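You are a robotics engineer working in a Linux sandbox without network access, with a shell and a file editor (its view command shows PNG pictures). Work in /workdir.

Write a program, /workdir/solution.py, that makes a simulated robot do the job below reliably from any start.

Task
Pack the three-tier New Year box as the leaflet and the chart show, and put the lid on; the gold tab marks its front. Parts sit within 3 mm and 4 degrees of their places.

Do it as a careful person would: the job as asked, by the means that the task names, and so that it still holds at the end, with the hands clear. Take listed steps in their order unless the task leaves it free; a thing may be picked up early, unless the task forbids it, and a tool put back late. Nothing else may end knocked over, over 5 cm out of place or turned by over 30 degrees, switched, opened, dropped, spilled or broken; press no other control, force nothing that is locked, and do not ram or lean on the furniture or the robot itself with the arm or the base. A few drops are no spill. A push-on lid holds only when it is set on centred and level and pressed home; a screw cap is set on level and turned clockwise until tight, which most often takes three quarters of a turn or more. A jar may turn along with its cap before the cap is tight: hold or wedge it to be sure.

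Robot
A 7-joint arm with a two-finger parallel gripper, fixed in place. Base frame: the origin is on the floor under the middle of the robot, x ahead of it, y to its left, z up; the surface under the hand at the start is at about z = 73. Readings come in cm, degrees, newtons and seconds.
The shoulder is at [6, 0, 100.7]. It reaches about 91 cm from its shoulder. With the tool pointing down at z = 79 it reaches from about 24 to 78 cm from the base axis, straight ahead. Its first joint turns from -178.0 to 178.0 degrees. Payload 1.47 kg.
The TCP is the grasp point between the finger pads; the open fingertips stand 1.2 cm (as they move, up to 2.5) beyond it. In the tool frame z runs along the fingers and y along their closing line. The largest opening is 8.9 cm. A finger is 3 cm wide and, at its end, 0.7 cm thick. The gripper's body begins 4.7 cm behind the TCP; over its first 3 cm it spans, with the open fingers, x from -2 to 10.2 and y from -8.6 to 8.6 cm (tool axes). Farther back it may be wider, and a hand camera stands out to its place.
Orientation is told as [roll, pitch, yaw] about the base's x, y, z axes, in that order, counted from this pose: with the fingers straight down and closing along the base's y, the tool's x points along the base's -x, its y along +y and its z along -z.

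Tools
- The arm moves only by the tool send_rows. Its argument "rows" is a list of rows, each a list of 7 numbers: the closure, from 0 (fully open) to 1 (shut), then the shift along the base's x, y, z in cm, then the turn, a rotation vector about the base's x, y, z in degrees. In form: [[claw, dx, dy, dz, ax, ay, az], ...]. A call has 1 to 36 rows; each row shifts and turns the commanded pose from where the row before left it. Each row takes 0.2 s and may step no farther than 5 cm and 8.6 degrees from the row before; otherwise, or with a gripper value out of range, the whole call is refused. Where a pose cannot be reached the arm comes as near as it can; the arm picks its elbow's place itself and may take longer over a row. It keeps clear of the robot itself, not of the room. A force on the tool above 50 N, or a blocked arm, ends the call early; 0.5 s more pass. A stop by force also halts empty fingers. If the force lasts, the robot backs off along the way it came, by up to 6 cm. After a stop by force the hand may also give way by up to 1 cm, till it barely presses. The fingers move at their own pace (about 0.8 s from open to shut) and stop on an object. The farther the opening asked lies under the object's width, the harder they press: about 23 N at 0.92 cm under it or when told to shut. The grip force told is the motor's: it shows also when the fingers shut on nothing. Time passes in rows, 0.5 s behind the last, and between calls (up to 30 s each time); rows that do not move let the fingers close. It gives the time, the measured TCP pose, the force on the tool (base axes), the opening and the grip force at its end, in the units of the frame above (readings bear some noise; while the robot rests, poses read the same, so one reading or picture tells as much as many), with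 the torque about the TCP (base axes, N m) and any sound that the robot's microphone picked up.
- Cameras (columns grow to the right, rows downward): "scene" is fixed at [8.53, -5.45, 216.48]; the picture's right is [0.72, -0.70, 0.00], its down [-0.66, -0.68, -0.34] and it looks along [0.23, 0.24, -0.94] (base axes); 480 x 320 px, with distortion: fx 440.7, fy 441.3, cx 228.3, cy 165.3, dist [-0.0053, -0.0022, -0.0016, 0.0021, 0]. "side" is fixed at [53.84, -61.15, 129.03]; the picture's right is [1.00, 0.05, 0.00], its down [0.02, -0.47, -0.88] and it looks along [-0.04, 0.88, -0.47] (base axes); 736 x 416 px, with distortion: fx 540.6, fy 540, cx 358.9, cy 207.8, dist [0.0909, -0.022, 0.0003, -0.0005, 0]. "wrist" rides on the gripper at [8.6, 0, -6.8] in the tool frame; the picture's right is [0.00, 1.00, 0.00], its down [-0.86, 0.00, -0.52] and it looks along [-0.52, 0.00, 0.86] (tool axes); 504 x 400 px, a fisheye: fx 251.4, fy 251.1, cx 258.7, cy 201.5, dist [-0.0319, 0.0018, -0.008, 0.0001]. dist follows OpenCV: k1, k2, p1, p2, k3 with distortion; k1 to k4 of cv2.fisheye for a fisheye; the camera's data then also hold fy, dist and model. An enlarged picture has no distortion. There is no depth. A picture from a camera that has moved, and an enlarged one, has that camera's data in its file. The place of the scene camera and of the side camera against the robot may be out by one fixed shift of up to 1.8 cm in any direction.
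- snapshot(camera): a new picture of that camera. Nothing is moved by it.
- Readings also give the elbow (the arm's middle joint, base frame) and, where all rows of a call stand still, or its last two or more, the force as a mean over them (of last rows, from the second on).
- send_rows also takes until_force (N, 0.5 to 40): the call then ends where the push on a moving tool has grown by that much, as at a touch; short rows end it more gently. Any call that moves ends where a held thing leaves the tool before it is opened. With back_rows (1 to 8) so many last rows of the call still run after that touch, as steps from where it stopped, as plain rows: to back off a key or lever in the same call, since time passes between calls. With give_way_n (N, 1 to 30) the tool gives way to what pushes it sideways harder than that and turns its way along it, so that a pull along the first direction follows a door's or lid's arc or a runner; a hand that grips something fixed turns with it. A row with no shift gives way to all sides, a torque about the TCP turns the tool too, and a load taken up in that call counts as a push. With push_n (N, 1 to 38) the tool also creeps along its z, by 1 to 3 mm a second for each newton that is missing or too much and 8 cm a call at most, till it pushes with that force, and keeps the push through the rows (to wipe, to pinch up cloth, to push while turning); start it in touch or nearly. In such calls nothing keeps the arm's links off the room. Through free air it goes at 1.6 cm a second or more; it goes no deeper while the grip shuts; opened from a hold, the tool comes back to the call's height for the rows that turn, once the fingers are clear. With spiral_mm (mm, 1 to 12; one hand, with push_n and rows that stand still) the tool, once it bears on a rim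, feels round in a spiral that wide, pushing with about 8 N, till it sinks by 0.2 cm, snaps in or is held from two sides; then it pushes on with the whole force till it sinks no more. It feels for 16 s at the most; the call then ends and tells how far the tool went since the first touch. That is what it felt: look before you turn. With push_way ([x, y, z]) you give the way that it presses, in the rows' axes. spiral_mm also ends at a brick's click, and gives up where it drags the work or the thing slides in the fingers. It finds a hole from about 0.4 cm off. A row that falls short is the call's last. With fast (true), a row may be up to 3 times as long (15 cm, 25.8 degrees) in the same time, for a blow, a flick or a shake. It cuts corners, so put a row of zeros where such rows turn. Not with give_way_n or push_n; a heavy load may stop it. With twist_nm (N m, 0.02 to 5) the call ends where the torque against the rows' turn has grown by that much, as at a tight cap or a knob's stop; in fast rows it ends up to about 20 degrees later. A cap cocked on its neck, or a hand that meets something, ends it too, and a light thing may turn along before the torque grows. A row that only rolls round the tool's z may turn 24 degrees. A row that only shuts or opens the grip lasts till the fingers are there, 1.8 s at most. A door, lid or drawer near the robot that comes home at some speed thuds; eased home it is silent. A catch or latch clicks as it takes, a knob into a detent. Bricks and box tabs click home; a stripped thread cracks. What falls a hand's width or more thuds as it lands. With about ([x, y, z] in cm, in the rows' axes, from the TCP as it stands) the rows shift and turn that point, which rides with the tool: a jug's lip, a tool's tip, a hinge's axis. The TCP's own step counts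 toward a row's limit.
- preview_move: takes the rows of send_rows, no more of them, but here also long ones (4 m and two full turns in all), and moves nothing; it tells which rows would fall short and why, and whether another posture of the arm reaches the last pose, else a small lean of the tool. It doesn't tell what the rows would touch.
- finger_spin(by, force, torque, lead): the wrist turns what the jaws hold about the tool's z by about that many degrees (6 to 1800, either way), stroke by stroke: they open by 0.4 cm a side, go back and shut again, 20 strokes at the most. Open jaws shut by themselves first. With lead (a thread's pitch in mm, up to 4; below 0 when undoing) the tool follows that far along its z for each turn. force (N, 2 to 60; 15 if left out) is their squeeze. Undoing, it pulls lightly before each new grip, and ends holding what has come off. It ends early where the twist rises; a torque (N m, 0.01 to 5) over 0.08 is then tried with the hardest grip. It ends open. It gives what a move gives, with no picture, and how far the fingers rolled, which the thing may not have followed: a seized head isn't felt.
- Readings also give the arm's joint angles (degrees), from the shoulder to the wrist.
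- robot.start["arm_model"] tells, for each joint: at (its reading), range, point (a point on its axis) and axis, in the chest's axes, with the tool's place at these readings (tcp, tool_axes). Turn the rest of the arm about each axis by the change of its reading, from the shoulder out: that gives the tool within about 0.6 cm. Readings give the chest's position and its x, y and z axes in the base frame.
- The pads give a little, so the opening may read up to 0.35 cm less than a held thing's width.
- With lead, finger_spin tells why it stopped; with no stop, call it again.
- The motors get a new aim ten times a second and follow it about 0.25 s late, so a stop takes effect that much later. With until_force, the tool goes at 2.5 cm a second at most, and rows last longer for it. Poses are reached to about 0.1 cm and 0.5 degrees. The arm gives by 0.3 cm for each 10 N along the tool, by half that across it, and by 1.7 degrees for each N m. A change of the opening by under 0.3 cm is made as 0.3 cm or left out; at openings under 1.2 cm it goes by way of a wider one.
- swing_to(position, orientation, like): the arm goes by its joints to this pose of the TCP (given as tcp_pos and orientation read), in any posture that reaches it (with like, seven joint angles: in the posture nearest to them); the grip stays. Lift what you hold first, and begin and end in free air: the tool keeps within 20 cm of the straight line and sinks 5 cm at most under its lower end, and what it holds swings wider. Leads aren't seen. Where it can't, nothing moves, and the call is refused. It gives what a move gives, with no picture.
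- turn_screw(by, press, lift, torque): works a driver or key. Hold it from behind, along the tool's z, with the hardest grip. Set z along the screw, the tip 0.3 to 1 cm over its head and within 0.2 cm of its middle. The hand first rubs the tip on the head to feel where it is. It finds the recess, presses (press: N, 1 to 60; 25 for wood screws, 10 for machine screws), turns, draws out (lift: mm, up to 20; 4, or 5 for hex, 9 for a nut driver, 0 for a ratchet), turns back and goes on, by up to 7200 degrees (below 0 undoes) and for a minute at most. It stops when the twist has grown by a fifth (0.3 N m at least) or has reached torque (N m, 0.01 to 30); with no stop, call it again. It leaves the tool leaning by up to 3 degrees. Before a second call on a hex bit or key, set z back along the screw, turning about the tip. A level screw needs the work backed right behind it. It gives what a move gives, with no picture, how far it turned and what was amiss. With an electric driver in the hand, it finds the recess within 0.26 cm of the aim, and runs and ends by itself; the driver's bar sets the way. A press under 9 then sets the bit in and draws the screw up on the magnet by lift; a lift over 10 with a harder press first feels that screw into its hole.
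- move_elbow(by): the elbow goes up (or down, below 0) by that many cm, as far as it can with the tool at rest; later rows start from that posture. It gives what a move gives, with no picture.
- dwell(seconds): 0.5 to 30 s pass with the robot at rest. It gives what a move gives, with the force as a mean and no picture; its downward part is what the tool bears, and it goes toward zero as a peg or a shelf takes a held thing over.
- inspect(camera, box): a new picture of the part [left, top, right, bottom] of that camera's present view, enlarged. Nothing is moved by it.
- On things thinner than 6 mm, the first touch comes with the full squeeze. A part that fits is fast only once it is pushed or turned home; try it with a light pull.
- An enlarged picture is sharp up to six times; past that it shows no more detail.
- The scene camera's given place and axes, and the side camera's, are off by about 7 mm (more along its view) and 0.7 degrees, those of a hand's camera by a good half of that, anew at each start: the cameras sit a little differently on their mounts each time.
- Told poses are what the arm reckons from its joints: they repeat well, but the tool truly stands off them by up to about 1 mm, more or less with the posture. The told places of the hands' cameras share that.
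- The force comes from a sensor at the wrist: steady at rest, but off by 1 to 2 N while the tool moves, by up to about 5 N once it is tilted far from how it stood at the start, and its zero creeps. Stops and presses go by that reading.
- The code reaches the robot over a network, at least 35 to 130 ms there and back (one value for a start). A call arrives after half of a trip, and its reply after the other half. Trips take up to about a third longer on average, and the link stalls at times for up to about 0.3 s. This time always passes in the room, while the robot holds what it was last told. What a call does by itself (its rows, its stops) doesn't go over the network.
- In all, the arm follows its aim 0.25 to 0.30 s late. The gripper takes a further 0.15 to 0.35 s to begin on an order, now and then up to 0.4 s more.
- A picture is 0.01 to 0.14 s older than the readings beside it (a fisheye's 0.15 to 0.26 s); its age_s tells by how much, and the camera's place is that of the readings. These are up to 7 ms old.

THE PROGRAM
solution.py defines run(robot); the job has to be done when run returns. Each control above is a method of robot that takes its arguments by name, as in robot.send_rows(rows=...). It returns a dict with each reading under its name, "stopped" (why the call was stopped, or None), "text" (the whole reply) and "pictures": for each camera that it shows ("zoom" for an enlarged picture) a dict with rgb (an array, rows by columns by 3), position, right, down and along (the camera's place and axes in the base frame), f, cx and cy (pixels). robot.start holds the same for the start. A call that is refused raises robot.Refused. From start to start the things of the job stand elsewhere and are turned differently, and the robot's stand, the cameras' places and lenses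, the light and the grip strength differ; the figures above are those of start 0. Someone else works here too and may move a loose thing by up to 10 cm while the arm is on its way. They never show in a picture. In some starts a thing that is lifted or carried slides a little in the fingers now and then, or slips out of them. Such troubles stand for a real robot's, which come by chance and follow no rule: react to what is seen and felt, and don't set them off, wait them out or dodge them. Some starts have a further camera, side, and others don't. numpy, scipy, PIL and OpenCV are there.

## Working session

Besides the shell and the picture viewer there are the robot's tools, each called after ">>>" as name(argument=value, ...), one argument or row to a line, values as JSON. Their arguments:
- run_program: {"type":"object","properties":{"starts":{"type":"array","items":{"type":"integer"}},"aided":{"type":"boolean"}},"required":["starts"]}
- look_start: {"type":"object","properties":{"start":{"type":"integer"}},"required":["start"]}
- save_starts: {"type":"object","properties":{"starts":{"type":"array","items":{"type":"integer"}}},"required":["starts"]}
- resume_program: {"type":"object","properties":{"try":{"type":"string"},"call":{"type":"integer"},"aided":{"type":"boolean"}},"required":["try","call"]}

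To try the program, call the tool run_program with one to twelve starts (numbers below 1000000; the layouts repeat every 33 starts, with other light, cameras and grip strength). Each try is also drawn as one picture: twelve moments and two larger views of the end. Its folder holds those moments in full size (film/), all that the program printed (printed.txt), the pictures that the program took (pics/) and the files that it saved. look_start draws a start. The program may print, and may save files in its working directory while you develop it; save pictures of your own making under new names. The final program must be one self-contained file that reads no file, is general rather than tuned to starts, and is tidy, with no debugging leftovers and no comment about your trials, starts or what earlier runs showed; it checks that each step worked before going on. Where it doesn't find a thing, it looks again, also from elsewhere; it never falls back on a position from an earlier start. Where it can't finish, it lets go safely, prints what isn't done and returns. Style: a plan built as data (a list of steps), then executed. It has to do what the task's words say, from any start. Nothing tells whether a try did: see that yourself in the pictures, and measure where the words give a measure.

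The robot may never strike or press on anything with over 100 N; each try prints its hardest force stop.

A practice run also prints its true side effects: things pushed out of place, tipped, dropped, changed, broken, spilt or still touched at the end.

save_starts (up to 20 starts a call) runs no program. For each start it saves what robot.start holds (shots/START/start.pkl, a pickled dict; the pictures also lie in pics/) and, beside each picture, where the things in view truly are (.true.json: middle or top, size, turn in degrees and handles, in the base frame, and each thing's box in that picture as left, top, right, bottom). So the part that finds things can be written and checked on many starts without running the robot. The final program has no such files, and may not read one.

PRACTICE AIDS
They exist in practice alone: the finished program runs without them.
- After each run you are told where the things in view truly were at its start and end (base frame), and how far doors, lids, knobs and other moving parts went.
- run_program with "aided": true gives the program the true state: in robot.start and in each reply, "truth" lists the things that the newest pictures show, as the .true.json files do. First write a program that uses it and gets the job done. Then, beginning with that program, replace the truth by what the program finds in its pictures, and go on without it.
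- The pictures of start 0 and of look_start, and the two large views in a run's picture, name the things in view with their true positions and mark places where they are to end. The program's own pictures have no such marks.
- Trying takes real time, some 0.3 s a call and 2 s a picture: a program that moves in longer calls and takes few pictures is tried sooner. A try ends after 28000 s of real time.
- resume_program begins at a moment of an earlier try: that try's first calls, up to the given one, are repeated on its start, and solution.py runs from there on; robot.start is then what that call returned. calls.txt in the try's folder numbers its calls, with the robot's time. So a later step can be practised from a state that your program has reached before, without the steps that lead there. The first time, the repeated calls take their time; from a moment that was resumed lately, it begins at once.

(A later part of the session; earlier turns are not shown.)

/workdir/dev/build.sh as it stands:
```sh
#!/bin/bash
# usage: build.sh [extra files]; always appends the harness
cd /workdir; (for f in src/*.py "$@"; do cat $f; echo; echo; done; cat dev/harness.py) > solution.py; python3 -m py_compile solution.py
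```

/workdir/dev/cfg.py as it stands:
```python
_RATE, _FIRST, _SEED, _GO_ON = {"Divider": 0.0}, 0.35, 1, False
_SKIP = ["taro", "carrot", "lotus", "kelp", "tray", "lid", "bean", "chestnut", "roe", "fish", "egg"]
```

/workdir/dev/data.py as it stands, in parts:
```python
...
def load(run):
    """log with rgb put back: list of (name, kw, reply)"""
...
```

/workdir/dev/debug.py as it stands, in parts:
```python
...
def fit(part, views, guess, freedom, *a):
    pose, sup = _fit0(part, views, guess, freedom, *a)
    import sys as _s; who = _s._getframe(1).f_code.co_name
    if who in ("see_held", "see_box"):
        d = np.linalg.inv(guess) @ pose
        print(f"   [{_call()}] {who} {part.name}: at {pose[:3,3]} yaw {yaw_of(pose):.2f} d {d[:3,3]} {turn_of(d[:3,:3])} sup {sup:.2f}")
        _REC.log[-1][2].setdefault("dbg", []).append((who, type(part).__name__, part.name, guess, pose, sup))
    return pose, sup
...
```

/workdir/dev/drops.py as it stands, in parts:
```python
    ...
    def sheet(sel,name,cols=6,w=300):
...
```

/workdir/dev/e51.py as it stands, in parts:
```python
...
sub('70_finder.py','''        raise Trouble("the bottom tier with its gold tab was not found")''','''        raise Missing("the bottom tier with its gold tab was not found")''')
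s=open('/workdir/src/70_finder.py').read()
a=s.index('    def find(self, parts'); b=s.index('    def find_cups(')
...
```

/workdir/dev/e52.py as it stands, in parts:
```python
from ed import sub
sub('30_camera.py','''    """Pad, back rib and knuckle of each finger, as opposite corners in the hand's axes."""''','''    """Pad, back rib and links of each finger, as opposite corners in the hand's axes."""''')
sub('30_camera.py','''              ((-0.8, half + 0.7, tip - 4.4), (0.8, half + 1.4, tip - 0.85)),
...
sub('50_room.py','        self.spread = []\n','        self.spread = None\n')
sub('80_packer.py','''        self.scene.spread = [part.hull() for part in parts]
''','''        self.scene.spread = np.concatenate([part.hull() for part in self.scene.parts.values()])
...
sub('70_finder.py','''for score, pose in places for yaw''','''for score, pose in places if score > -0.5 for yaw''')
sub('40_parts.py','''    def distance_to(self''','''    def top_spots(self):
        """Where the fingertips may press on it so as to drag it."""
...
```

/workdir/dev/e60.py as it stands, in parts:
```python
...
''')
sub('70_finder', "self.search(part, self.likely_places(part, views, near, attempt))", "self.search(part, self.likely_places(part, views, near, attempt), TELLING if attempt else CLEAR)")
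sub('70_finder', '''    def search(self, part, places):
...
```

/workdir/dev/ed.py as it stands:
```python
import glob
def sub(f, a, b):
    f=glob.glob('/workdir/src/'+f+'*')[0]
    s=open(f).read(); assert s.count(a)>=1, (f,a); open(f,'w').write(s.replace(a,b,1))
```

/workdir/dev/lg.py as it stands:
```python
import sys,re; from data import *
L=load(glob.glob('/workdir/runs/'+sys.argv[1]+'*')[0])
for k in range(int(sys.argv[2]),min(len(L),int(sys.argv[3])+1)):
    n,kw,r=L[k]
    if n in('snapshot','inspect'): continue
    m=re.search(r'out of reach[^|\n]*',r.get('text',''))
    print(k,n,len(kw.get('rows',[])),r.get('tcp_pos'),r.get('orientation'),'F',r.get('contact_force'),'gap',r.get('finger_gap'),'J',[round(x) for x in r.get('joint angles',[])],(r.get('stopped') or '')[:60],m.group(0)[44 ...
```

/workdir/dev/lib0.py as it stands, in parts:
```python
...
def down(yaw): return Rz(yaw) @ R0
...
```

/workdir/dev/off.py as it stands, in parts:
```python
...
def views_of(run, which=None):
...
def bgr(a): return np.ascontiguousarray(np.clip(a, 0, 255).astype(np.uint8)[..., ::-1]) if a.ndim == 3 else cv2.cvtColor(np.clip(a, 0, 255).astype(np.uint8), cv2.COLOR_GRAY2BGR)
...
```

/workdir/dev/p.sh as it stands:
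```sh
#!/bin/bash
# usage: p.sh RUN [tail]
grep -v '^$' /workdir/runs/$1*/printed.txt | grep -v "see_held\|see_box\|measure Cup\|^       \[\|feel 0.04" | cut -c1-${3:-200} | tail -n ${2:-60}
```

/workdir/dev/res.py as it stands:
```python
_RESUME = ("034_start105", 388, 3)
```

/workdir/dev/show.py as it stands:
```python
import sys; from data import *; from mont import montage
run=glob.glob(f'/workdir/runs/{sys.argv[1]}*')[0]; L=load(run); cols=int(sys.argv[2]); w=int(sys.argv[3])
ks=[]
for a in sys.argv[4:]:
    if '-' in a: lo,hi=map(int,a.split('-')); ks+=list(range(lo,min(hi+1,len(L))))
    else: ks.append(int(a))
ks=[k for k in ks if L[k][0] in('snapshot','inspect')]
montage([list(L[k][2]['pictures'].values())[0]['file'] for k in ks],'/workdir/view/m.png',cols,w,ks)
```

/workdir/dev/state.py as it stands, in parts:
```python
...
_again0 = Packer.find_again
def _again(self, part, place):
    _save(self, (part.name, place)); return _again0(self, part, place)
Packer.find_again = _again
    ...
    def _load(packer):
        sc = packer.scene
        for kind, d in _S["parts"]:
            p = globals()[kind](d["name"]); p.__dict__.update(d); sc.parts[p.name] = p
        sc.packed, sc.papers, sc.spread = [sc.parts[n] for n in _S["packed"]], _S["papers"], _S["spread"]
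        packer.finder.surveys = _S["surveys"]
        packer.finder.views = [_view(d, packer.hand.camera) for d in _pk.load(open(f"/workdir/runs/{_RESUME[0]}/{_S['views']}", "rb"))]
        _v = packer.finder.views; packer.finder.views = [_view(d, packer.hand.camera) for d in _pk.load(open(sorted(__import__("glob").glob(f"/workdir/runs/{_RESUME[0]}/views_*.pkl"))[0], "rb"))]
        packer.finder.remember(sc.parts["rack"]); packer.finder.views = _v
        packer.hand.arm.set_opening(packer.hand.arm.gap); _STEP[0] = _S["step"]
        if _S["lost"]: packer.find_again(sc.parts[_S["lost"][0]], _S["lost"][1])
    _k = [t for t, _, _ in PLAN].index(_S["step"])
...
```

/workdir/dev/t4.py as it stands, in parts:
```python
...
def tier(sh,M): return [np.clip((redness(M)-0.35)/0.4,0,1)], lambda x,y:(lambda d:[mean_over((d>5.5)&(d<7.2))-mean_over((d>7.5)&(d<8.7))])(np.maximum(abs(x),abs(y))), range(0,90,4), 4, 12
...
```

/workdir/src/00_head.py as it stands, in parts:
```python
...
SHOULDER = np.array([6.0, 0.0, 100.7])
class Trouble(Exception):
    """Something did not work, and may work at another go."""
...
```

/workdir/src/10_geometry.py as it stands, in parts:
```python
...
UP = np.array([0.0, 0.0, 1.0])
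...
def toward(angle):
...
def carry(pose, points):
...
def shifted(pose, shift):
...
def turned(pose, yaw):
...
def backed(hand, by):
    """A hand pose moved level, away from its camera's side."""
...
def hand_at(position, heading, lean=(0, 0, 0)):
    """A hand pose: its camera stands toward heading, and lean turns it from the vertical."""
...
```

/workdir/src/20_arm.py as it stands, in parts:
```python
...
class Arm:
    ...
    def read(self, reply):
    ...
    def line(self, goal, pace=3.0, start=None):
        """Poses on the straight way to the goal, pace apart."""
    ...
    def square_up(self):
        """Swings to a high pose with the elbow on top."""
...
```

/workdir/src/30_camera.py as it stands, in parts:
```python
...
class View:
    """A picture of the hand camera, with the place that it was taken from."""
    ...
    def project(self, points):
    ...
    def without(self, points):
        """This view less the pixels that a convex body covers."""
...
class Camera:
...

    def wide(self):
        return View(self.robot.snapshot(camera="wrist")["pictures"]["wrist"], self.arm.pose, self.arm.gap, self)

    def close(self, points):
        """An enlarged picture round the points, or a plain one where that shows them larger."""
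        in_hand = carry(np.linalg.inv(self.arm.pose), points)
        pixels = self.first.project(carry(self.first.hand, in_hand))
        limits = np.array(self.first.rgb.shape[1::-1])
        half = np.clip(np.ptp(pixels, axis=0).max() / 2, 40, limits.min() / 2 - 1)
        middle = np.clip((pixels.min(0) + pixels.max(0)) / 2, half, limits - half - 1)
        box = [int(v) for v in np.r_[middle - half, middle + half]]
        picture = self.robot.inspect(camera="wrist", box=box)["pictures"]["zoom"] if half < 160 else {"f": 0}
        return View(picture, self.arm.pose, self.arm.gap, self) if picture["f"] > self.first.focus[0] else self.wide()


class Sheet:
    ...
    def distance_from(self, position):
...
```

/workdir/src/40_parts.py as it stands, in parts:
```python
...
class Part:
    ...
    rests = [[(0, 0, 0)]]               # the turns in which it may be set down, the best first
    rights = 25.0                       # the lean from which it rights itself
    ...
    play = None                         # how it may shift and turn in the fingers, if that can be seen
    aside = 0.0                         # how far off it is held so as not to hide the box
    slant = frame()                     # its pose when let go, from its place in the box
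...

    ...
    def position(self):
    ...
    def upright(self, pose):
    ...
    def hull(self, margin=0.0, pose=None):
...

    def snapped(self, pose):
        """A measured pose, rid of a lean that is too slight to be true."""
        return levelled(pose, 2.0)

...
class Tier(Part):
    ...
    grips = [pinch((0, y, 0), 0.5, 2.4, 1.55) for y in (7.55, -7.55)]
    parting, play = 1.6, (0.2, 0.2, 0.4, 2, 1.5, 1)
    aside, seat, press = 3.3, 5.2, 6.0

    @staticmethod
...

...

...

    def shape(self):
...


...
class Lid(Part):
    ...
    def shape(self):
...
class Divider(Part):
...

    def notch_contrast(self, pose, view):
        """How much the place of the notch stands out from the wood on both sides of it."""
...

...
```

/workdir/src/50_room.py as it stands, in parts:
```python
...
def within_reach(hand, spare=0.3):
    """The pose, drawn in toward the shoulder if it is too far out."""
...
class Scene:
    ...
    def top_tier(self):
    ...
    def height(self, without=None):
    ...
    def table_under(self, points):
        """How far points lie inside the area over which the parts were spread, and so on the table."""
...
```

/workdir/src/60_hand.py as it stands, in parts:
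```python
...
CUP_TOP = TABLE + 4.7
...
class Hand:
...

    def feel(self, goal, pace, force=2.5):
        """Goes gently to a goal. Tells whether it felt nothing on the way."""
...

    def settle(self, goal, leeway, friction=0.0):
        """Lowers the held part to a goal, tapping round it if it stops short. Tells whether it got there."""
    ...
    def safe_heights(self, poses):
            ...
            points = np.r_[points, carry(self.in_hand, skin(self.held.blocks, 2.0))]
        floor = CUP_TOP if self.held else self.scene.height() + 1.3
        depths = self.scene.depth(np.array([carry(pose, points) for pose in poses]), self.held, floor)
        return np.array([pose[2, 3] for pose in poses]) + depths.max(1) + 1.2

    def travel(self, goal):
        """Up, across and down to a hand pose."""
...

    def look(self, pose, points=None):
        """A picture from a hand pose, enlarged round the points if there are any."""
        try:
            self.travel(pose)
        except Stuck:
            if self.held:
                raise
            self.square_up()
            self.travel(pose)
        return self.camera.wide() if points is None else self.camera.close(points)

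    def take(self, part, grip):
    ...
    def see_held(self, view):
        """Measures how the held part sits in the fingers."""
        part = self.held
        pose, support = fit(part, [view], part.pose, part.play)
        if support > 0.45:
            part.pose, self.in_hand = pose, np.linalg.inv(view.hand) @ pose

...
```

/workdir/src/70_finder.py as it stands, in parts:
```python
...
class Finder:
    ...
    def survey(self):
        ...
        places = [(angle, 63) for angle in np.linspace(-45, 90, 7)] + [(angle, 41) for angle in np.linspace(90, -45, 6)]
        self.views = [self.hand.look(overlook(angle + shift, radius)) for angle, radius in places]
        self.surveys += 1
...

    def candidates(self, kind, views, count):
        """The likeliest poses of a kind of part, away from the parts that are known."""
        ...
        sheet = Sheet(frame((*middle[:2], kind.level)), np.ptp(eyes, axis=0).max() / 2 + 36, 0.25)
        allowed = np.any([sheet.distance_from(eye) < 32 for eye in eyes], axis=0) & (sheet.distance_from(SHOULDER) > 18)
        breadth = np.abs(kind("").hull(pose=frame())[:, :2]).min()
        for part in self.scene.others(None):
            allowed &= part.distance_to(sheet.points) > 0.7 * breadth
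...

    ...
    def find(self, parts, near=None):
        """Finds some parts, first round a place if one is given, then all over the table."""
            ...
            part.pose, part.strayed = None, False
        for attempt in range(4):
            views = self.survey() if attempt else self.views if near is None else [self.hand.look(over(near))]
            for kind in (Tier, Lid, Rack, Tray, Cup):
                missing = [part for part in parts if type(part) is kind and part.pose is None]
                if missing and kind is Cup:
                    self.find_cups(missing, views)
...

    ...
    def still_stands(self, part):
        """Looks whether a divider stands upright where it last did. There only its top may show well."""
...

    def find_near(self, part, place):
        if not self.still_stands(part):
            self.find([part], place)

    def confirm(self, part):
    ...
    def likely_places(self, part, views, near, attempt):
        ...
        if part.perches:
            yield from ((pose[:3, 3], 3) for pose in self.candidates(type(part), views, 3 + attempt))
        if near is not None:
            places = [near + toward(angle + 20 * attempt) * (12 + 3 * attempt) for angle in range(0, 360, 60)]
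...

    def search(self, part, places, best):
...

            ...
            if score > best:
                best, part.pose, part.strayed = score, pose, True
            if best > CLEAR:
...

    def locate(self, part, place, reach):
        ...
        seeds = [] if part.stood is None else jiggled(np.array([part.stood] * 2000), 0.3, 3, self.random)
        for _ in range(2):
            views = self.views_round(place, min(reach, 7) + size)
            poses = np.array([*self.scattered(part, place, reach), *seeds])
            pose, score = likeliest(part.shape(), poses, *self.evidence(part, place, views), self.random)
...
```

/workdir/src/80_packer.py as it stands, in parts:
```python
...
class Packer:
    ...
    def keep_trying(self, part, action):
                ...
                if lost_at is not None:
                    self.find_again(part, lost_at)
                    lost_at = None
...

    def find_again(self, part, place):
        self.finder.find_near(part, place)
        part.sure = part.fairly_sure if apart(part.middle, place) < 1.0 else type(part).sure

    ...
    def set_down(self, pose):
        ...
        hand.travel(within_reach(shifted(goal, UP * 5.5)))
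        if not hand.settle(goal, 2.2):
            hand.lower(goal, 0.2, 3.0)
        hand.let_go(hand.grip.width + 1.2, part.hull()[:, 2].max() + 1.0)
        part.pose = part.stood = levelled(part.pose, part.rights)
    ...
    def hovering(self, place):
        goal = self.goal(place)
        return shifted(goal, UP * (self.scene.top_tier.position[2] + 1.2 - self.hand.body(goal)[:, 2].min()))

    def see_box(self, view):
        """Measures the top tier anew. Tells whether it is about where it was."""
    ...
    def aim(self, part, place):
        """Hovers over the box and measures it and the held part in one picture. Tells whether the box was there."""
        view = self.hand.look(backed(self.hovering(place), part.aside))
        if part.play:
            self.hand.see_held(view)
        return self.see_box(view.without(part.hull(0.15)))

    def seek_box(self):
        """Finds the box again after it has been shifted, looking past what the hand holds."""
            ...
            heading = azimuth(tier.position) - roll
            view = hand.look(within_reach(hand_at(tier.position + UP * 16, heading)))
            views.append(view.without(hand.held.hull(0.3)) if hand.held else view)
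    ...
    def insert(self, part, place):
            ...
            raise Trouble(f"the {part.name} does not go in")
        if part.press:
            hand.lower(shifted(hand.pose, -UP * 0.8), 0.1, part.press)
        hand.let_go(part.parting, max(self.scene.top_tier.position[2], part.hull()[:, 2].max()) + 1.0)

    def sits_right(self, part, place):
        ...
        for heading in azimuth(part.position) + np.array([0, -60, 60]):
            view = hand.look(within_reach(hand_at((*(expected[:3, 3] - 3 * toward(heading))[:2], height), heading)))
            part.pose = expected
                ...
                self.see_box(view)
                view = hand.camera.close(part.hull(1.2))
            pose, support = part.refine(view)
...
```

```bash
cd /workdir/dev; cat > e90.py <<'E'
from ed import sub
# looks that can't be reached
sub('60_hand','''    def look(self, pose, points=None):
        """A picture from a hand pose, enlarged round the points if there are any."""
        try:
            self.travel(pose)
        except Stuck:
            if self.held:
                raise
            self.square_up()
            self.travel(pose)
        return self.camera.wide() if points is None else self.camera.close(points)
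''','''    def go_to(self, pose):
        """Like travel; an empty hand that gets stuck tries once more, from the arm's usual posture."""
        try:
            self.travel(pose)
        except Stuck:
            if self.held:
                raise
            self.square_up()
            self.travel(pose)

    def look(self, pose, points=None):
        """A picture from a hand pose, enlarged round the points if there are any."""
        self.go_to(pose)
        return self.camera.picture(points)

    def glance(self, pose, points=None):
        """Like look, from as near to the pose as the arm gets."""
        with contextlib.suppress(Stuck):
            self.go_to(pose)
        return self.camera.picture(points)
''')
sub('30_camera','''    def wide(self):
        return View(self.robot.snapshot(camera="wrist")["pictures"]["wrist"], self.arm.pose, self.arm.gap, self)

    def close(self, points):
        """An enlarged picture round the points, or a plain one where that shows them larger."""
        in_hand = carry(np.linalg.inv(self.arm.pose), points)
        pixels = self.first.project(carry(self.first.hand, in_hand))
        limits = np.array(self.first.rgb.shape[1::-1])
        half = np.clip(np.ptp(pixels, axis=0).max() / 2, 40, limits.min() / 2 - 1)
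        middle = np.clip((pixels.min(0) + pixels.max(0)) / 2, half, limits - half - 1)
        box = [int(v) for v in np.r_[middle - half, middle + half]]
        picture = self.robot.inspect(camera="wrist", box=box)["pictures"]["zoom"] if half < 160 else {"f": 0}
        return View(picture, self.arm.pose, self.arm.gap, self) if picture["f"] > self.first.focus[0] else self.wide()
''','''    def picture(self, points=None):
        """A picture; it is enlarged round some points, unless a plain one shows them larger."""
        picture = None if points is None else self.enlarged(points)
        if picture is None or picture["f"] <= self.first.focus[0]:
            picture = self.robot.snapshot(camera="wrist")["pictures"]["wrist"]
        return View(picture, self.arm.pose, self.arm.gap, self)

    def enlarged(self, points):
        pixels = self.first.project(carry(self.first.hand @ np.linalg.inv(self.arm.pose), points))
        limits, half = np.array(self.first.rgb.shape[1::-1]), max(40, np.ptp(pixels, axis=0).max() / 2)
        if half >= 160:
            return None
        middle = np.clip((pixels.min(0) + pixels.max(0)) / 2, half, limits - half - 1)
        return self.robot.inspect(camera="wrist", box=[int(v) for v in np.r_[middle - half, middle + half]])["pictures"]["zoom"]
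''')
sub('80_packer','hand.camera.close(part.hull(1.2))','hand.camera.picture(part.hull(1.2))')
s=open('/workdir/src/70_finder.py').read(); open('/workdir/src/70_finder.py','w').write(s.replace('self.hand.look(','self.hand.glance('))
sub('80_packer','view = hand.look(within_reach(hand_at(tier.position + UP * 16, heading)))','view = hand.glance(within_reach(hand_at(tier.position + UP * 16, heading)))')
sub('80_packer','view = hand.look(within_reach(hand_at((*(expected','view = hand.glance(within_reach(hand_at((*(expected')
sub('70_finder','''        allowed = np.any([sheet.distance_from(eye) < 32 for eye in eyes], axis=0) & (sheet.distance_from(SHOULDER) > 18)
''','''        allowed = np.any([sheet.distance_from(eye) < 32 for eye in eyes], axis=0)
        allowed &= (sheet.distance_from(SHOULDER) > 18) & ((sheet.points - SHOULDER) @ toward(15) > -8)
''')
sub('70_finder','''            yield from ((pose[:3, 3], 3) for pose in self.candidates(type(part), views, 3 + attempt))
''','''            places = [pose[:3, 3] for pose in self.candidates(type(part), views, 14)]
            places.sort(key=lambda place: max(4.0, -self.scene.table_under(place)))
            yield from ((place, 3) for place in places[:3 + attempt])
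''')
# a divider that was found lying
sub('70_finder','best, part.pose, part.strayed = score, pose, True','best, part.pose, part.stood, part.strayed = score, pose, pose, True')
sub('70_finder','''    def find_near(self, part, place):
        if not self.still_stands(part):
            self.find([part], place)
''','''    def find_near(self, part, place, thoroughly=False):
        if thoroughly or not self.still_stands(part):
            self.find([part], place)
''')
sub('80_packer','self.find_again(part, lost_at)','self.find_again(part, lost_at, troubles.count(troubles[-1]) > 1)')
sub('80_packer','''    def find_again(self, part, place):
        self.finder.find_near(part, place)
''','''    def find_again(self, part, place, thoroughly):
        self.finder.find_near(part, place, thoroughly)
''')
# things that slide in the fingers
sub('60_hand','''        pose, support = fit(part, [view], part.pose, part.play)
        if support > 0.45:
''','''        pose, support = part.in_fingers(view)
        if support > 0.45:
''')
sub('40_parts','''    def snapped(self, pose):
        """A measured pose, rid''','''    def in_fingers(self, view):
        """Like refine, while it is held. It may have slid down."""
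        pose, support = fit(self, [view], self.pose, self.play)
        lower, better = fit(self, [view], shifted(self.pose, -0.6 * UP), self.play)
        return (lower, better) if better > support + 0.08 else (pose, support)

    def snapped(self, pose):
        """A measured pose, rid''')
sub('40_parts','''    def notch_contrast(self''','''    def in_fingers(self, view):
        """Its narrow top does not tell its height."""
        pose, support = fit(self, [view], self.pose, self.play)
        return shifted(pose, UP * (self.position[2] - pose[2, 3])), support

    def notch_contrast(self''')
sub('40_parts','''    aside = 0.0 ''','''    headroom = 1.2                      # how high over other things it is carried
    aside = 0.0 ''')
sub('40_parts','''    parting, play = 1.6, (0.2, 0.2, 0.4, 2, 1.5, 1)
''','''    parting, play, headroom = 1.6, (0.2, 0.2, 0.4, 2, 1.5, 1), 2.1
''')
sub('60_hand','''        floor = CUP_TOP if self.held else self.scene.height() + 1.3
''','''        floor, headroom = (CUP_TOP, self.held.headroom) if self.held else (self.scene.height() + 1.3, 1.2)
''')
sub('60_hand','depths.max(1) + 1.2','depths.max(1) + headroom')
sub('80_packer','self.scene.top_tier.position[2] + 1.2 - self.hand.body','self.scene.top_tier.position[2] + self.hand.held.headroom - self.hand.body')
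sub('80_packer','''        """Hovers over the box and measures it and the held part in one picture. Tells whether the box was there."""
        view = self.hand.look(backed(self.hovering(place), part.aside))
        if part.play:
            self.hand.see_held(view)
        return self.see_box(view.without(part.hull(0.15)))
''','''        """Hovers over the box and measures it and the held part in one picture."""
        for _ in range(3):
            view = self.hand.look(backed(self.hovering(place), part.aside))
            if part.play:
                self.hand.see_held(view)
            if self.see_box(view.without(part.hull(0.15))):
                return
            self.seek_box()
        raise Trouble("the box does not show well")
''')
sub('80_packer','''        for attempt in range(4):
            if not self.aim(part, place):
                self.seek_box()
                continue
''','''        for _ in range(2):
            self.aim(part, place)
''')
sub('80_packer','''        if part.press:
            hand.lower(shifted(hand.pose, -UP * 0.8), 0.1, part.press)
''','''        if part.press:
            hand.press(0.8, part.press)
''')
sub('80_packer','''        if not hand.settle(goal, 2.2):
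            hand.lower(goal, 0.2, 3.0)
''','''        if not hand.settle(goal, 2.8):
            hand.lower(goal, 0.2, 3.0)
        if isinstance(part, Divider) and part.upright(pose):
            hand.press(1.5, 12.0)
''')
sub('60_hand','''    def feel(self, goal''','''    def press(self, depth, force):
        """Pushes down with a force, by some depth at the most."""
        self.lower(shifted(self.pose, -UP * depth), 0.1, force)

    def feel(self, goal''')
E
python3 e90.py; cd ..; sed -i 's/def _again(self, part, place):/def _again(self, part, place, *a):/; s/return _again0(self, part, place)/return _again0(self, part, place, *a)/; s/_S\["lost"\]\[1\])$/_S["lost"][1], False)/' dev/state.py
python3 - <<'E'
s=open('/workdir/dev/debug.py').read()
s=s.replace('''    if who in ("see_held", "see_box"):''','''    who = "see_held" if who == "in_fingers" else who
    if who in ("see_held", "see_box"):''')
open('/workdir/dev/debug.py','w').write(s)
E
grep -n "find_again\|camera.close\|camera.wide" dev/state.py dev/inject.py dev/cfg.py src/*.py
echo '_RESUME = ("036_start114", 80, 2)' > dev/res.py; dev/build.sh dev/debug.py dev/res.py dev/state.py
```

```text
dev/state.py:19:_again0 = Packer.find_again
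dev/state.py:22:Packer.find_again = _again
dev/state.py:40:        if _S["lost"]: packer.find_again(sc.parts[_S["lost"][0]], _S["lost"][1], False)
src/80_packer.py:59:                    self.find_again(part, lost_at, troubles.count(troubles[-1]) > 1)
src/80_packer.py:71:    def find_again(self, part, place, thoroughly):
```

>>> resume_program(
  try="036_start114",
  call=80,
  aided=true,
)

```text
start 114: the program ran to its end; ended at 226 s after 39 calls; force stops 0; side effects: none; picture: runs/037_start114/film.png
truly, at the start (base frame, cm): footed bottom tier middle [54.6, 10.8, 76.5], turned -93.0 degrees; lacquer tier middle [42.3, 30.1, 75.9], turned -89.0 degrees; lacquer tier middle [62.5, 31.9, 75.9], turned -78.0 degrees; lacquer lid middle [63.7, 53.4, 74.6], turned -2.0 degrees; long divider middle [51.2, 55.1, 75.6], turned -79.0 degrees; long divider middle [48.2, 54.6, 75.6], turned -79.0 degrees; long divider middle [45.3, 54.0, 75.6], turned -79.0 degrees; long divider middle [42.3, 53.5, 75.6], turned -79.0 degrees; long divider middle [39.4, 52.9, 75.6], turned -79.0 degrees; short divider middle [36.4, 52.6, 75.6], turned -79.0 degrees; taro cup middle [46.5, -8.2, 75.8], turned 78.0 degrees; carrot cup middle [56.2, -10.3, 75.8], turned 142.0 degrees; lotus root cup middle [35.0, 13.6, 74.8], turned 96.0 degrees; kelp roll cup middle [36.9, -17.9, 74.8], turned 61.0 degrees; black bean cup middle [69.4, 5.1, 74.8], turned -112.0 degrees; chestnut cup middle [31.2, -5.8, 74.8], turned -138.0 degrees
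truly, at the end (base frame, cm): footed bottom tier middle [54.6, 10.8, 76.5], turned -94.0 degrees; lacquer tier middle [42.3, 30.1, 75.9], turned -89.0 degrees; lacquer tier middle [62.5, 31.9, 75.9], turned -78.0 degrees; lacquer lid middle [63.7, 53.4, 74.6], turned -2.0 degrees; long divider middle [55.0, 10.8, 76.9], turned -94.0 degrees; long divider middle [48.3, 54.6, 75.6], turned -80.0 degrees; long divider middle [45.3, 54.1, 75.6], turned -80.0 degrees; long divider middle [55.0, 10.8, 76.9], turned 176.0 degrees; long divider middle [39.4, 53.0, 75.6], turned -80.0 degrees; short divider middle [36.4, 52.6, 75.6], turned -80.0 degrees; taro cup middle [46.5, -8.2, 75.8], turned 78.0 degrees; carrot cup middle [56.2, -10.3, 75.8], turned 142.0 degrees; lotus root cup middle [35.0, 13.6, 74.8], turned 96.0 degrees; kelp roll cup middle [36.9, -17.9, 74.8], turned 61.0 degrees; black bean cup middle [69.4, 5.1, 74.8], turned -112.0 degrees; chestnut cup middle [31.2, -5.8, 74.8], turned -138.0 degrees
```

```bash
cd /workdir; grep -v '^$' runs/037_start114/printed.txt | cut -c1-170 | head -40
```

```text
done: load
   [0] STATE step bottom tier: divider from left to right
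   [2] refine Divider first lower divider: at [51.26 55.12 77.6 ] yaw 100.3 tilt 0.0 d [ 0.01 -0.09  0.2 ] sup 0.95
   [3] lower f4.0: 0.07 over; side [-0.06  0.04] [-0.2  -0.1   0.09] F [-0.4, 0.3, 0.3] roll -51 
   [7] see_held first lower divider: at [54.9  10.72 85.2 ] yaw 86.45 d [0.03 0.04 0.41] [ 0.   -0.05  0.06] sup 1.00
   [10] feel 0.04: STOP [-0.35  0.07 -0.  ] [ 0.12 -0.25 -0.01] F [0.1, -0.9, 0.4]
   [12] lower f3.0: 4.62 over; side [0.03 0.02] [-0.    0.05 -0.11] F [-0.9, 1.2, 0.5] roll -75 STOP
   [13] lower f7.0: 0.99 over; side [-0.16 -0.02] [ 0.1   0.35 -0.01] F [-0.6, 0.4, 1.3] roll -75 STOP
   [14] lower f6.0: 0.78 over; side [ 0.1  -0.02] [-0.   0.1  0. ] F [-0.8, 0.4, 0.8] roll -76 STOP
   [19] refine Divider first lower divider: at [55.02 10.77 78.81] yaw 86.1 tilt 0.0 d [ 0.   -0.    0.11] sup 1.00
first lower divider: off [ 0.05 -0.02  0.11] turn [ 0.   0.  -0.1] 
done: bottom tier: divider from left to right
   [19] STATE step bottom tier: divider from front to back
   [21] refine CrossDivider first crossing divider: at [42.44 53.43 77.42] yaw 100.1 tilt 0.0 d [-0.06 -0.11  0.02] sup 1.00
   [22] lower f4.0: 0.01 over; side [ 0.01 -0.04] [ 0.   -0.1   0.22] F [-0.2, 0.2, 0.4] roll -46 
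   [26] see_held first crossing divider: at [54.99 10.52 85.14] yaw -3.93 d [ 0.04 -0.05  0.34] [ 0.   -0.06 -0.15] sup 0.67
   [29] feel 0.04: STOP [-0.49  0.05  0.07] [-0.09  0.06  0.04] F [-0.6, 0.4, 0.3]
   [31] lower f3.0: 0.56 over; side [ 0.08 -0.02] [ 0.   -0.14  0.14] F [-0.6, 0.4, 0.9] roll 17 STOP
   [32] lower f6.0: 0.79 over; side [-0.05 -0.01] [-0.   0.  -0.1] F [-1.1, 0.0, 1.4] roll 17 STOP
   [37] refine CrossDivider first crossing divider: at [55.34 10.71 78.75] yaw -4.1 tilt 0.0 d [0.37 0.01 0.05] sup 1.00
first crossing divider: off [ 0.35 -0.01  0.05] turn [ 0.   0.  -0.2] 
done: bottom tier: divider from front to back
real time 96 s, cpu 2 s, 40 calls
```

```bash
cd /workdir; echo '_RESUME = ("036_start113", 265, 1)' > dev/res.py; dev/build.sh dev/debug.py dev/res.py dev/state.py
```

```text
(no output)
```

>>> resume_program(
  try="036_start113",
  call=265,
  aided=true,
)

```text
start 113: the program ran to its end; ended at 589 s after 51 calls; force stops 2, the hardest at 54 N; side effects: none; picture: runs/038_start113/film.png
truly, at the start (base frame, cm): footed bottom tier middle [51.7, -4.3, 76.5], turned -92.0 degrees; lacquer tier middle [35.1, 17.1, 75.9], turned -91.0 degrees; lacquer tier middle [56.0, 18.3, 75.9], turned -76.0 degrees; lacquer lid middle [57.7, 41.2, 74.6], turned 167.0 degrees; long divider middle [44.3, 37.9, 75.6], turned -87.0 degrees; long divider middle [41.3, 37.8, 75.6], turned -87.0 degrees; long divider middle [38.3, 37.6, 75.6], turned -87.0 degrees; long divider middle [35.3, 37.4, 75.6], turned -87.0 degrees; long divider middle [32.3, 37.3, 75.6], turned -87.0 degrees; short divider middle [29.3, 37.3, 75.6], turned -87.0 degrees; taro cup middle [50.3, -28.8, 75.8], turned 14.0 degrees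; carrot cup middle [68.1, -18.3, 74.8], turned -72.0 degrees; lotus root cup middle [35.5, -21.1, 75.8], turned 99.0 degrees; kelp roll cup middle [66.0, -45.0, 74.8], turned 51.0 degrees; black bean cup middle [33.1, -5.1, 74.8], turned -59.0 degrees; chestnut cup middle [28.5, -16.0, 74.8], turned 164.0 degrees
truly, at the end (base frame, cm): footed bottom tier middle [35.0, 16.9, 76.5], turned -91.0 degrees; lacquer tier middle [35.4, 16.9, 82.3], turned -91.0 degrees; lacquer tier middle [54.9, 28.8, 75.9], turned -118.0 degrees; lacquer lid middle [59.2, 44.3, 74.6], turned 154.0 degrees; long divider middle [35.4, 16.9, 76.9], turned 89.0 degrees; long divider middle [41.2, 37.8, 75.6], turned -87.0 degrees; long divider middle [38.3, 37.6, 75.6], turned -87.0 degrees; long divider middle [35.4, 16.9, 76.9], turned 178.0 degrees; long divider middle [32.3, 37.3, 75.6], turned -87.0 degrees; short divider middle [29.3, 37.3, 75.6], turned -87.0 degrees; taro cup middle [39.4, 20.4, 76.9], turned 92.0 degrees; carrot cup middle [39.1, 12.9, 76.9], turned -58.0 degrees; lotus root cup middle [31.9, 20.7, 76.9], turned 172.0 degrees; kelp roll cup middle [31.7, 13.0, 76.9], turned 50.0 degrees; black bean cup middle [33.1, -5.1, 74.8], turned -59.0 degrees; chestnut cup middle [28.5, -16.0, 74.8], turned 164.0 degrees
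```

```bash
cd /workdir; grep -v '^$' runs/038_start113/printed.txt | cut -c1-170 | head -40; echo '_RESUME = ("036_start117", 606, 1)' > dev/res.py; dev/build.sh dev/debug.py dev/res.py dev/state.py
```

```text
done: load
   [0] STATE step middle tier on
   [3] refine Tier middle tier: at [35.07 17.01 78.84] yaw -1.0 tilt 0.4 d [ 0.04 -0.05  0.04] sup 1.00
   [4] lower f4.0: -0.01 over; side [-0.06  0.01] [-0.16  0.07  0.25] F [-0.2, -0.3, 0.3] roll 19 
   [8] see_held middle tier: at [48.8  -4.31 88.12] yaw -2.65 d [ 0.11 -0.03  0.26] [ 0.75  0.19 -0.5 ] sup 0.67
   [8] see_held middle tier: at [48.71 -4.31 87.27] yaw -2.58 d [ 0.02 -0.04  0.02] [-0.12  0.03 -0.43] sup 0.55
   [10] lower f3.0: 2.10 over; side [-0.01  0.06] [0.11 0.43 0.22] F [1.1, 0.0, -1.9] roll -13 STOP
   [12] lower f3.0: 2.59 over; side [ 0.04 -0.  ] [ 0.01 -0.07  0.01] F [1.8, -0.2, -2.0] roll -13 STOP
   [14] lower f3.0: 2.09 over; side [0.   0.16] [ 0.11 -0.16 -0.09] F [1.4, -0.3, -1.2] roll -13 STOP
   [16] lower f3.0: 1.75 over; side [-0.03 -0.02] [ 0.21 -0.27  0.01] F [1.3, -0.3, -1.1] roll -13 STOP
   [18] lower f3.0: 2.06 over; side [0.06 0.03] [ 0.21 -0.07  0.01] F [2.3, 0.3, -1.2] roll -13 STOP
   [20] lower f3.0: 2.13 over; side [-0.05  0.08] [-0.09  0.04 -0.19] F [0.7, -0.2, -1.7] roll -13 STOP
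   [22] lower f3.0: 2.01 over; side [0.01 0.02] [-0.29 -0.07  0.11] F [0.3, -0.6, -1.2] roll -13 STOP
   [26] see_held middle tier: at [48.7  -4.32 88.05] yaw -2.26 d [-0.02  0.01  0.15] [ 0.25  0.07 -0.11] sup 0.68
   [26] see_held middle tier: at [48.61 -4.32 87.31] yaw -2.19 d [-0.11 -0.    0.01] [-0.32 -0.12 -0.03] sup 0.56
   [28] lower f3.0: 2.61 over; side [0.02 0.01] [ 0.06  0.07 -0.21] F [0.1, -0.2, -1.9] roll -15 STOP
   [30] lower f3.0: 2.49 over; side [0.01 0.11] [-0.15 -0.34  0.19] F [0.0, -0.3, 0.4] roll -14 STOP
   [32] lower f3.0: 2.47 over; side [-0.01  0.02] [ 0.26  0.06 -0.01] F [-0.2, -0.6, -0.1] roll -15 STOP
   [34] lower f3.0: 2.46 over; side [-0.    0.08] [ 0.26  0.07 -0.11] F [-0.8, -0.3, -1.4] roll -14 STOP
   [36] lower f3.0: 2.40 over; side [0.05 0.  ] [-0.24 -0.04 -0.01] F [0.0, -0.3, -1.2] roll -15 STOP
   [38] lower f3.0: 2.32 over; side [-0.01  0.09] [ 0.06 -0.14 -0.01] F [0.3, -1.0, 0.2] roll -15 STOP
   [40] lower f3.0: 2.19 over; side [0.02 0.02] [0.05 0.06 0.09] F [0.1, -0.4, -1.1] roll -14 STOP
middle tier: the middle tier does not go in
middle tier: the arm fell short of its goal
middle tier: the arm fell short of its goal
   [45] send_rows stopped: stopped in row 2: the force on the tool passed its limit at 54 N (the readings are from after the stop); the commanded pose is now the measured
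middle tier: the arm stopped in row 2: the force on the tool passed its limit at 54 N (the readings are from after the stop); the commanded pose is now the measured one
middle tier: the arm fell short of its goal
middle tier: the arm fell short of its goal
Stopped: the arm fell short of its goal. Not done: middle tier on
   [48] send_rows stopped: stopped in row 2: the force on the tool passed its limit at 54 N (the readings are from after the stop); the commanded pose is now the measured
   [49] lower f3.0: 6.23 over; side [0.16 0.11] [0.1 0.  0. ] F [-0.4, -2.1, 1.5] roll 19 STOP
real time 90 s, cpu 2 s, 52 calls
```

>>> resume_program(
  try="036_start117",
  call=606,
  aided=true,
)

```text
start 117: the program ran to its end; ended at 1655 s after 81 calls; force stops 0; side effects: none; picture: runs/039_start117/film.png
truly, at the start (base frame, cm): footed bottom tier middle [40.7, 35.1, 76.5], turned -45.0 degrees; lacquer tier middle [17.2, 40.6, 75.9], turned -52.0 degrees; lacquer tier middle [31.3, 55.4, 75.9], turned 135.0 degrees; lacquer lid middle [18.6, 67.4, 74.6], turned -45.0 degrees; long divider middle [7.6, 61.8, 75.6], turned -37.0 degrees; long divider middle [5.8, 59.4, 75.6], turned -37.0 degrees; long divider middle [4.0, 57.0, 75.6], turned -37.0 degrees; long divider middle [2.1, 54.6, 75.6], turned -37.0 degrees; long divider middle [0.3, 52.3, 75.6], turned -37.0 degrees; short divider middle [-1.7, 50.0, 75.6], turned -37.0 degrees; taro cup middle [43.5, 18.8, 75.8], turned 64.0 degrees; carrot cup middle [38.8, 10.8, 74.8], turned -34.0 degrees; lotus root cup middle [52.2, 12.5, 75.8], turned 85.0 degrees; kelp roll cup middle [75.7, 22.5, 74.8], turned -19.0 degrees; black bean cup middle [53.0, 45.0, 74.8], turned -116.0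 degrees; chestnut cup middle [32.5, 20.5, 74.8], turned -31.0 degrees
truly, at the end (base frame, cm): footed bottom tier middle [40.7, 35.1, 76.5], turned -45.0 degrees; lacquer tier middle [41.0, 35.5, 82.3], turned -45.0 degrees; lacquer tier middle [40.9, 35.5, 87.5], turned 135.0 degrees; lacquer lid middle [18.6, 67.4, 74.6], turned -45.0 degrees; long divider middle [40.9, 35.5, 87.3], turned -46.0 degrees; long divider middle [41.0, 35.5, 82.1], turned -45.0 degrees; long divider middle [41.0, 35.4, 76.9], turned -45.0 degrees; long divider middle [41.0, 35.4, 76.9], turned -135.0 degrees; long divider middle [41.0, 35.5, 82.1], turned -135.0 degrees; short divider middle [-1.9, 49.8, 75.6], turned -38.0 degrees; taro cup middle [40.9, 40.8, 76.9], turned 94.0 degrees; carrot cup middle [46.4, 35.4, 76.9], turned -50.0 degrees; lotus root cup middle [35.7, 35.5, 76.9], turned 160.0 degrees; kelp roll cup middle [41.1, 30.2, 76.9], turned -19.0 degrees; black bean cup middle [41.0, 40.9, 82.1], turned -72.0 degrees; chestnut cup middle [46.3, 35.5, 82.1], turned -32.0 degrees
```

```bash
cd /workdir; dev/p.sh 039 70 170
```

```text
done: load
   [0] STATE step top tier: divider from left to right
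   [0] NEXT third lower divider of 80 ways: width 3.6 open 5.0 pick [ 3.13 62.99 79.33] up [-0.55  0.22 -0.81] -> place [46.71 35.88 97.32] up [ 0.78 -0.   -0.63] part up
   [2] retrace Divider third lower divider: at [ 5.93 59.48 75.78] yaw -38.1 tilt 77.4 d [ 0.   -0.01 -0.02] sup 0.02
third lower divider: the third lower divider is not where it was
   [4] STATE step top tier: divider from left to right
   [10] FELL BACK third lower divider True
   [12] retrace Divider third lower divider: at [ 8.31 61.39 76.85] yaw 141.0 tilt 0.0 d [-0.09 -0.14 -0.03] sup 0.56
third lower divider: the third lower divider is not where it was
   [14] STATE step top tier: divider from left to right
   [22] likeliest 206000: at [ 5.46 58.82 75.06] up [ 0.01  1.   -0.04] score 0.40
   [28] likeliest 65106: at [ 5.47 58.78 74.87] up [-0.    1.   -0.08] score 0.42
   [28] LOCATED third lower divider middle [ 6.62 60.22 75.05] up [ 0. -1. -0.] score 0.42 truth ([6.6, 60.2, 75.0], 90)
   [28] NEXT third lower divider of 72 ways: width 3.6 open 5.0 pick [10.07 57.46 78.23] up [ 0.57 -0.   -0.82] -> place [40.54 29.83 97.27] up [-0.77 -0.   -0.63] part u
   [30] retrace Divider third lower divider: at [ 5.54 58.76 75.06] yaw 141.3 tilt 90.0 d [-0.06 -0.01  0.01] sup 1.00
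   [31] lower f4.0: -0.10 over; side [-0.08  0.03] [ 0.05  0.1  -0.07] F [0.0, -0.5, -0.9] roll -55 
   [32] lower f3.0: 0.45 over; side [0.25 0.05] [ 0.05  0.1  -0.07] F [-0.1, -0.7, -0.3] roll -55 STOP
   [38] lower f3.0: 0.66 over; side [-0.51 -0.02] [-0.15  0.01  0.19] F [0.2, -0.5, -0.6] roll -4 STOP
   [40] NEXT third lower divider of 162 ways: width 0.4 open 3.0 pick [36.35 29.8  95.22] up [-0.7   0.07 -0.71] -> place [51.28 19.28 77.7 ] up [ 0.71 -0.   -0.71] part 
   [42] retrace Divider third lower divider: at [37.28 29.2  92.77] yaw 44.1 tilt 90.0 d [ 0.03 -0.06  0.02] sup 0.81
   [44] lower f4.0: 0.14 over; side [-0.13 -0.08] [ 0.17 -0.16  0.02] F [-0.4, -0.6, -1.2] roll -88 
   [49] lower f3.0: 1.40 over; side [ 1.02 -0.04] [-0.14  0.06  0.05] F [-0.4, -0.8, -0.7] roll -22 STOP
   [50] lower f12.0: 1.51 over; side [ 1.09 -0.02] [ 0.07  0.1  -0.07] F [-0.7, -1.0, -0.1] roll -22 STOP
   [60] FELL BACK third lower divider True
   [62] retrace Divider third lower divider: at [53.   20.99 77.61] yaw 44.4 tilt 0.0 d [ 0.08 -0.13  0.01] sup 0.96
   [63] lower f4.0: -0.02 over; side [ 0.02 -0.01] [-0.   -0.    0.11] F [-0.3, -0.5, -1.2] roll -21 
   [72] lower f3.0: 3.37 over; side [0.05 0.04] [-0.2  -0.09  0.05] F [0.1, -0.3, -0.6] roll -91 STOP
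   [73] lower f7.0: 0.48 over; side [-0.01 -0.04] [-0.1   0.01  0.15] F [-0.2, -0.8, -0.7] roll -91 STOP
   [74] lower f6.0: 0.80 over; side [0.   0.03] [ 0.  0. -0.] F [-0.3, -0.4, -0.9] roll -91 STOP
   [79] refine Divider third lower divider: at [40.93 35.47 89.18] yaw 133.7 tilt 0.0 d [-0.06  0.06  0.08] sup 1.00
third lower divider: off [-0.    0.01  0.08] turn [-0.   0.  -0.4] 
done: top tier: divider from left to right
real time 245 s, cpu 39 s, 82 calls
```

```bash
cd /workdir; python3 dev/lg.py 038_start113 4 51 | cut -c1-210 | sed -n '1,8p;34,48p'; python3 - <<'E'
import sys; sys.path.insert(0,'/workdir/dev')
from data import *
L=load('/workdir/runs/038_start113')
for k,(n,kw,r) in enumerate(L):
    T=r.get('truth') or []
    if n in('snapshot','inspect') : print(k,[(x['name'][:8],x['centre'],x['yaw'],x['tilt']) for x in T if 'tier' in x['name']])
E
python3 dev/show.py 038_start113 2 600 8 26
```

```text
4 send_rows 17 [34.87, 9.45, 79.76] [0.0, 0.4, 178.7] F [-0.2, -0.3, 0.3] gap 2.48 J [-17, -15, 39, 162, 18, 30, 7]   
5 send_rows 1 [34.86, 9.45, 79.75] [0.0, 0.4, 178.7] F [0.0, -0.5, 0.2] gap 0.48 J [-17, -15, 39, 162, 18, 30, 6]   
6 send_rows 8 [34.86, 9.41, 84.27] [0.0, 0.4, 178.7] F [0.0, -0.3, -2.2] gap 0.52 J [-16, -25, 37, 160, 22, 43, 3]   
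7 send_rows 14 [48.34, -11.81, 88.8] [0.3, 0.0, 177.6] F [0.1, -0.3, -1.9] gap 0.52 J [-34, 0, 18, 131, 0, 49, -13]   
9 send_rows 5 [51.62, -11.96, 88.7] [0.9, 0.5, 178.1] F [0.0, -0.3, -2.0] gap 0.52 J [-33, 6, 19, 124, -3, 49, -10]   
10 send_rows 19 [51.61, -11.95, 87.56] [0.8, 0.7, 177.9] F [1.1, 0.0, -1.9] gap 0.52 J [-33, 7, 18, 125, -4, 47, -10] stopped in row 9: the force on the tool changed by as much a  
11 send_rows 2 [51.62, -11.97, 88.13] [0.9, 0.6, 177.9] F [0.5, -0.1, -2.4] gap 0.52 J [-32, 6, 18, 125, -4, 48, -10]   
12 send_rows 16 [51.63, -11.85, 88.05] [0.9, 0.2, 178.1] F [1.8, -0.2, -2.0] gap 0.52 J [-32, 7, 18, 125, -4, 49, -10] stopped in row 4: the force on the tool changed by as much a  
39 send_rows 2 [51.66, -11.81, 88.11] [1.2, 0.4, -179.9] F [0.1, -0.5, -1.9] gap 0.52 J [-30, 6, 17, 125, -4, 48, -11]   
40 send_rows 16 [51.6, -11.6, 87.53] [1.1, 0.4, -180.0] F [0.1, -0.4, -1.1] gap 0.48 J [-30, 7, 17, 125, -4, 48, -11] stopped in row 6: the force on the tool changed by as much a  
41 send_rows 2 [51.64, -11.62, 88.02] [1.2, 0.4, -180.0] F [0.1, -0.5, -1.8] gap 0.52 J [-30, 6, 17, 125, -4, 48, -11]   
42 send_rows 3 [51.69, -11.61, 88.52] [1.2, 0.4, -179.9] F [-0.8, -1.0, -1.9] gap 0.52 J [-30, 6, 17, 125, -4, 49, -11]   
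43 send_rows 15 [35.2, 9.4, 85.89] [0.8, 1.3, 178.7] F [-0.5, -8.1, 17.7] gap 0.52 J [-10, -26, 30, 159, 16, 44, 7]   
44 send_rows 2 [35.22, 9.42, 85.77] [1.1, 1.5, 178.9] F [-2.0, -15.2, 34.3] gap 0.52 J [-10, -26, 30, 159, 16, 44, 8]   
45 send_rows 2 [35.21, 9.38, 85.8] [0.5, 1.2, 178.8] F [0.0, -3.2, 0.7] gap 0.52 J [-9, -26, 29, 159, 17, 44, 7] stopped in row 2: the force on the tool passed its limit at   
46 send_rows 2 [35.24, 9.38, 85.78] [0.9, 1.2, 178.9] F [-2.4, -10.8, 17.9] gap 0.52 J [-10, -26, 30, 159, 16, 44, 7]   
47 send_rows 2 [35.24, 9.4, 85.77] [1.2, 1.2, 179.0] F [-1.6, -18.2, 33.8] gap 0.52 J [-10, -26, 30, 159, 16, 44, 8]   
48 send_rows 2 [35.2, 9.4, 85.78] [0.7, 1.1, 178.9] F [-2.0, -3.0, 3.1] gap 0.52 J [-9, -26, 29, 159, 16, 44, 7] stopped in row 2: the force on the tool passed its limit at   
49 send_rows 23 [35.24, 9.37, 85.78] [0.6, 1.1, 178.9] F [-0.4, -2.1, 1.5] gap 0.48 J [-9, -26, 29, 159, 16, 44, 7] stopped in row 3: the force on the tool changed by as much a  
50 send_rows 1 [35.33, 9.49, 85.78] [1.0, 1.1, 178.9] F [-0.2, -0.6, 0.1] gap 1.48 J [-10, -25, 30, 158, 16, 44, 8]   
51 send_rows 5 [35.35, 9.59, 88.97] [1.0, 1.1, 178.9] F [0.5, -0.6, -0.3] gap 1.48 J [-9, -30, 28, 156, 16, 52, 7]   
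2 [('footed b', [51.7, -4.3, 76.5], -92.0, 0), ('lacquer ', [35.1, 17.1, 75.9], -91.0, 0), ('lacquer ', [56.0, 18.3, 75.9], -76.0, 0)]
3 [('footed b', [51.7, -4.3, 76.5], -92.0, 0), ('lacquer ', [35.1, 17.1, 75.9], -91.0, 0), ('lacquer ', [56.0, 18.3, 75.9], -76.0, 0)]
8 [('footed b', [51.7, -4.3, 76.5], -92.0, 0), ('lacquer ', [48.7, -4.4, 83.8], -92.0, 4), ('lacquer ', [56.0, 18.3, 75.9], -76.0, 0)]
26 [('footed b', [51.3, -4.1, 76.5], -90.0, 0), ('lacquer ', [48.8, -4.4, 83.6], -92.0, 5), ('lacquer ', [56.0, 18.3, 75.9], -76.0, 0)]
```

View /workdir/view/m.png

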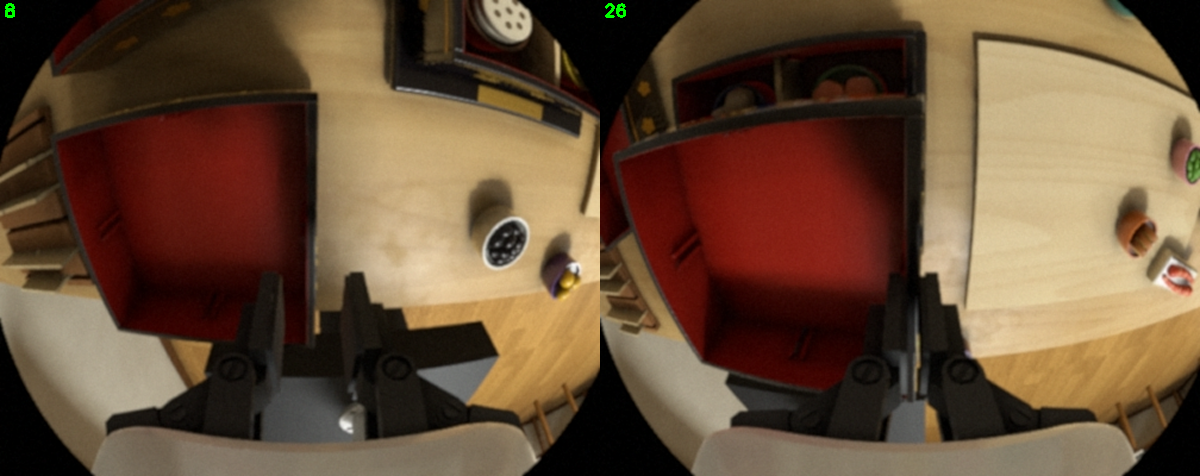

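```bash
cd /workdir; cat > dev/t74.py <<'E'
from off import *
run='/workdir/runs/036_start109'
L=load(run); ks=[k for k,(n,kw,r) in enumerate(L) if any(e[0] in('refine','measure') and e[1]=='Tier' for e in r.get('dbg',[]))]
V,L=views_of(run,set(ks))
for k,(n,kw,r) in enumerate(L):
    if 'camera_error' in r: V[0].camera.error=r['camera_error']
rows=[]
for v in V[2:6]:
    e=[e for e in L[v.call][2]['dbg'] if e[1]=='Tier' and e[0] in('refine','measure')][0]; row=[]
    for yaw in (0,90,180,270):
        P=turned(e[4],yaw); x,z=np.meshgrid(np.arange(-3,3,0.025),np.arange(0.3,-5.3,-0.025))
        im=v.read(v.project(carry(P,np.stack([x,0*x+7.2,z],-1))),v.rgb); im=bgr((im/255)**0.6*300)
        for d in range(0,6): cv2.line(im,(0,int((0.3+d)/0.025)),(25,int((0.3+d)/0.025)),(255,255,255))
        row.append(im)
    rows.append(np.hstack(row))
cv2.imwrite('/workdir/view/m.png',np.vstack(rows))
E
cd dev; python3 t74.py
```

```text
(no output)
```

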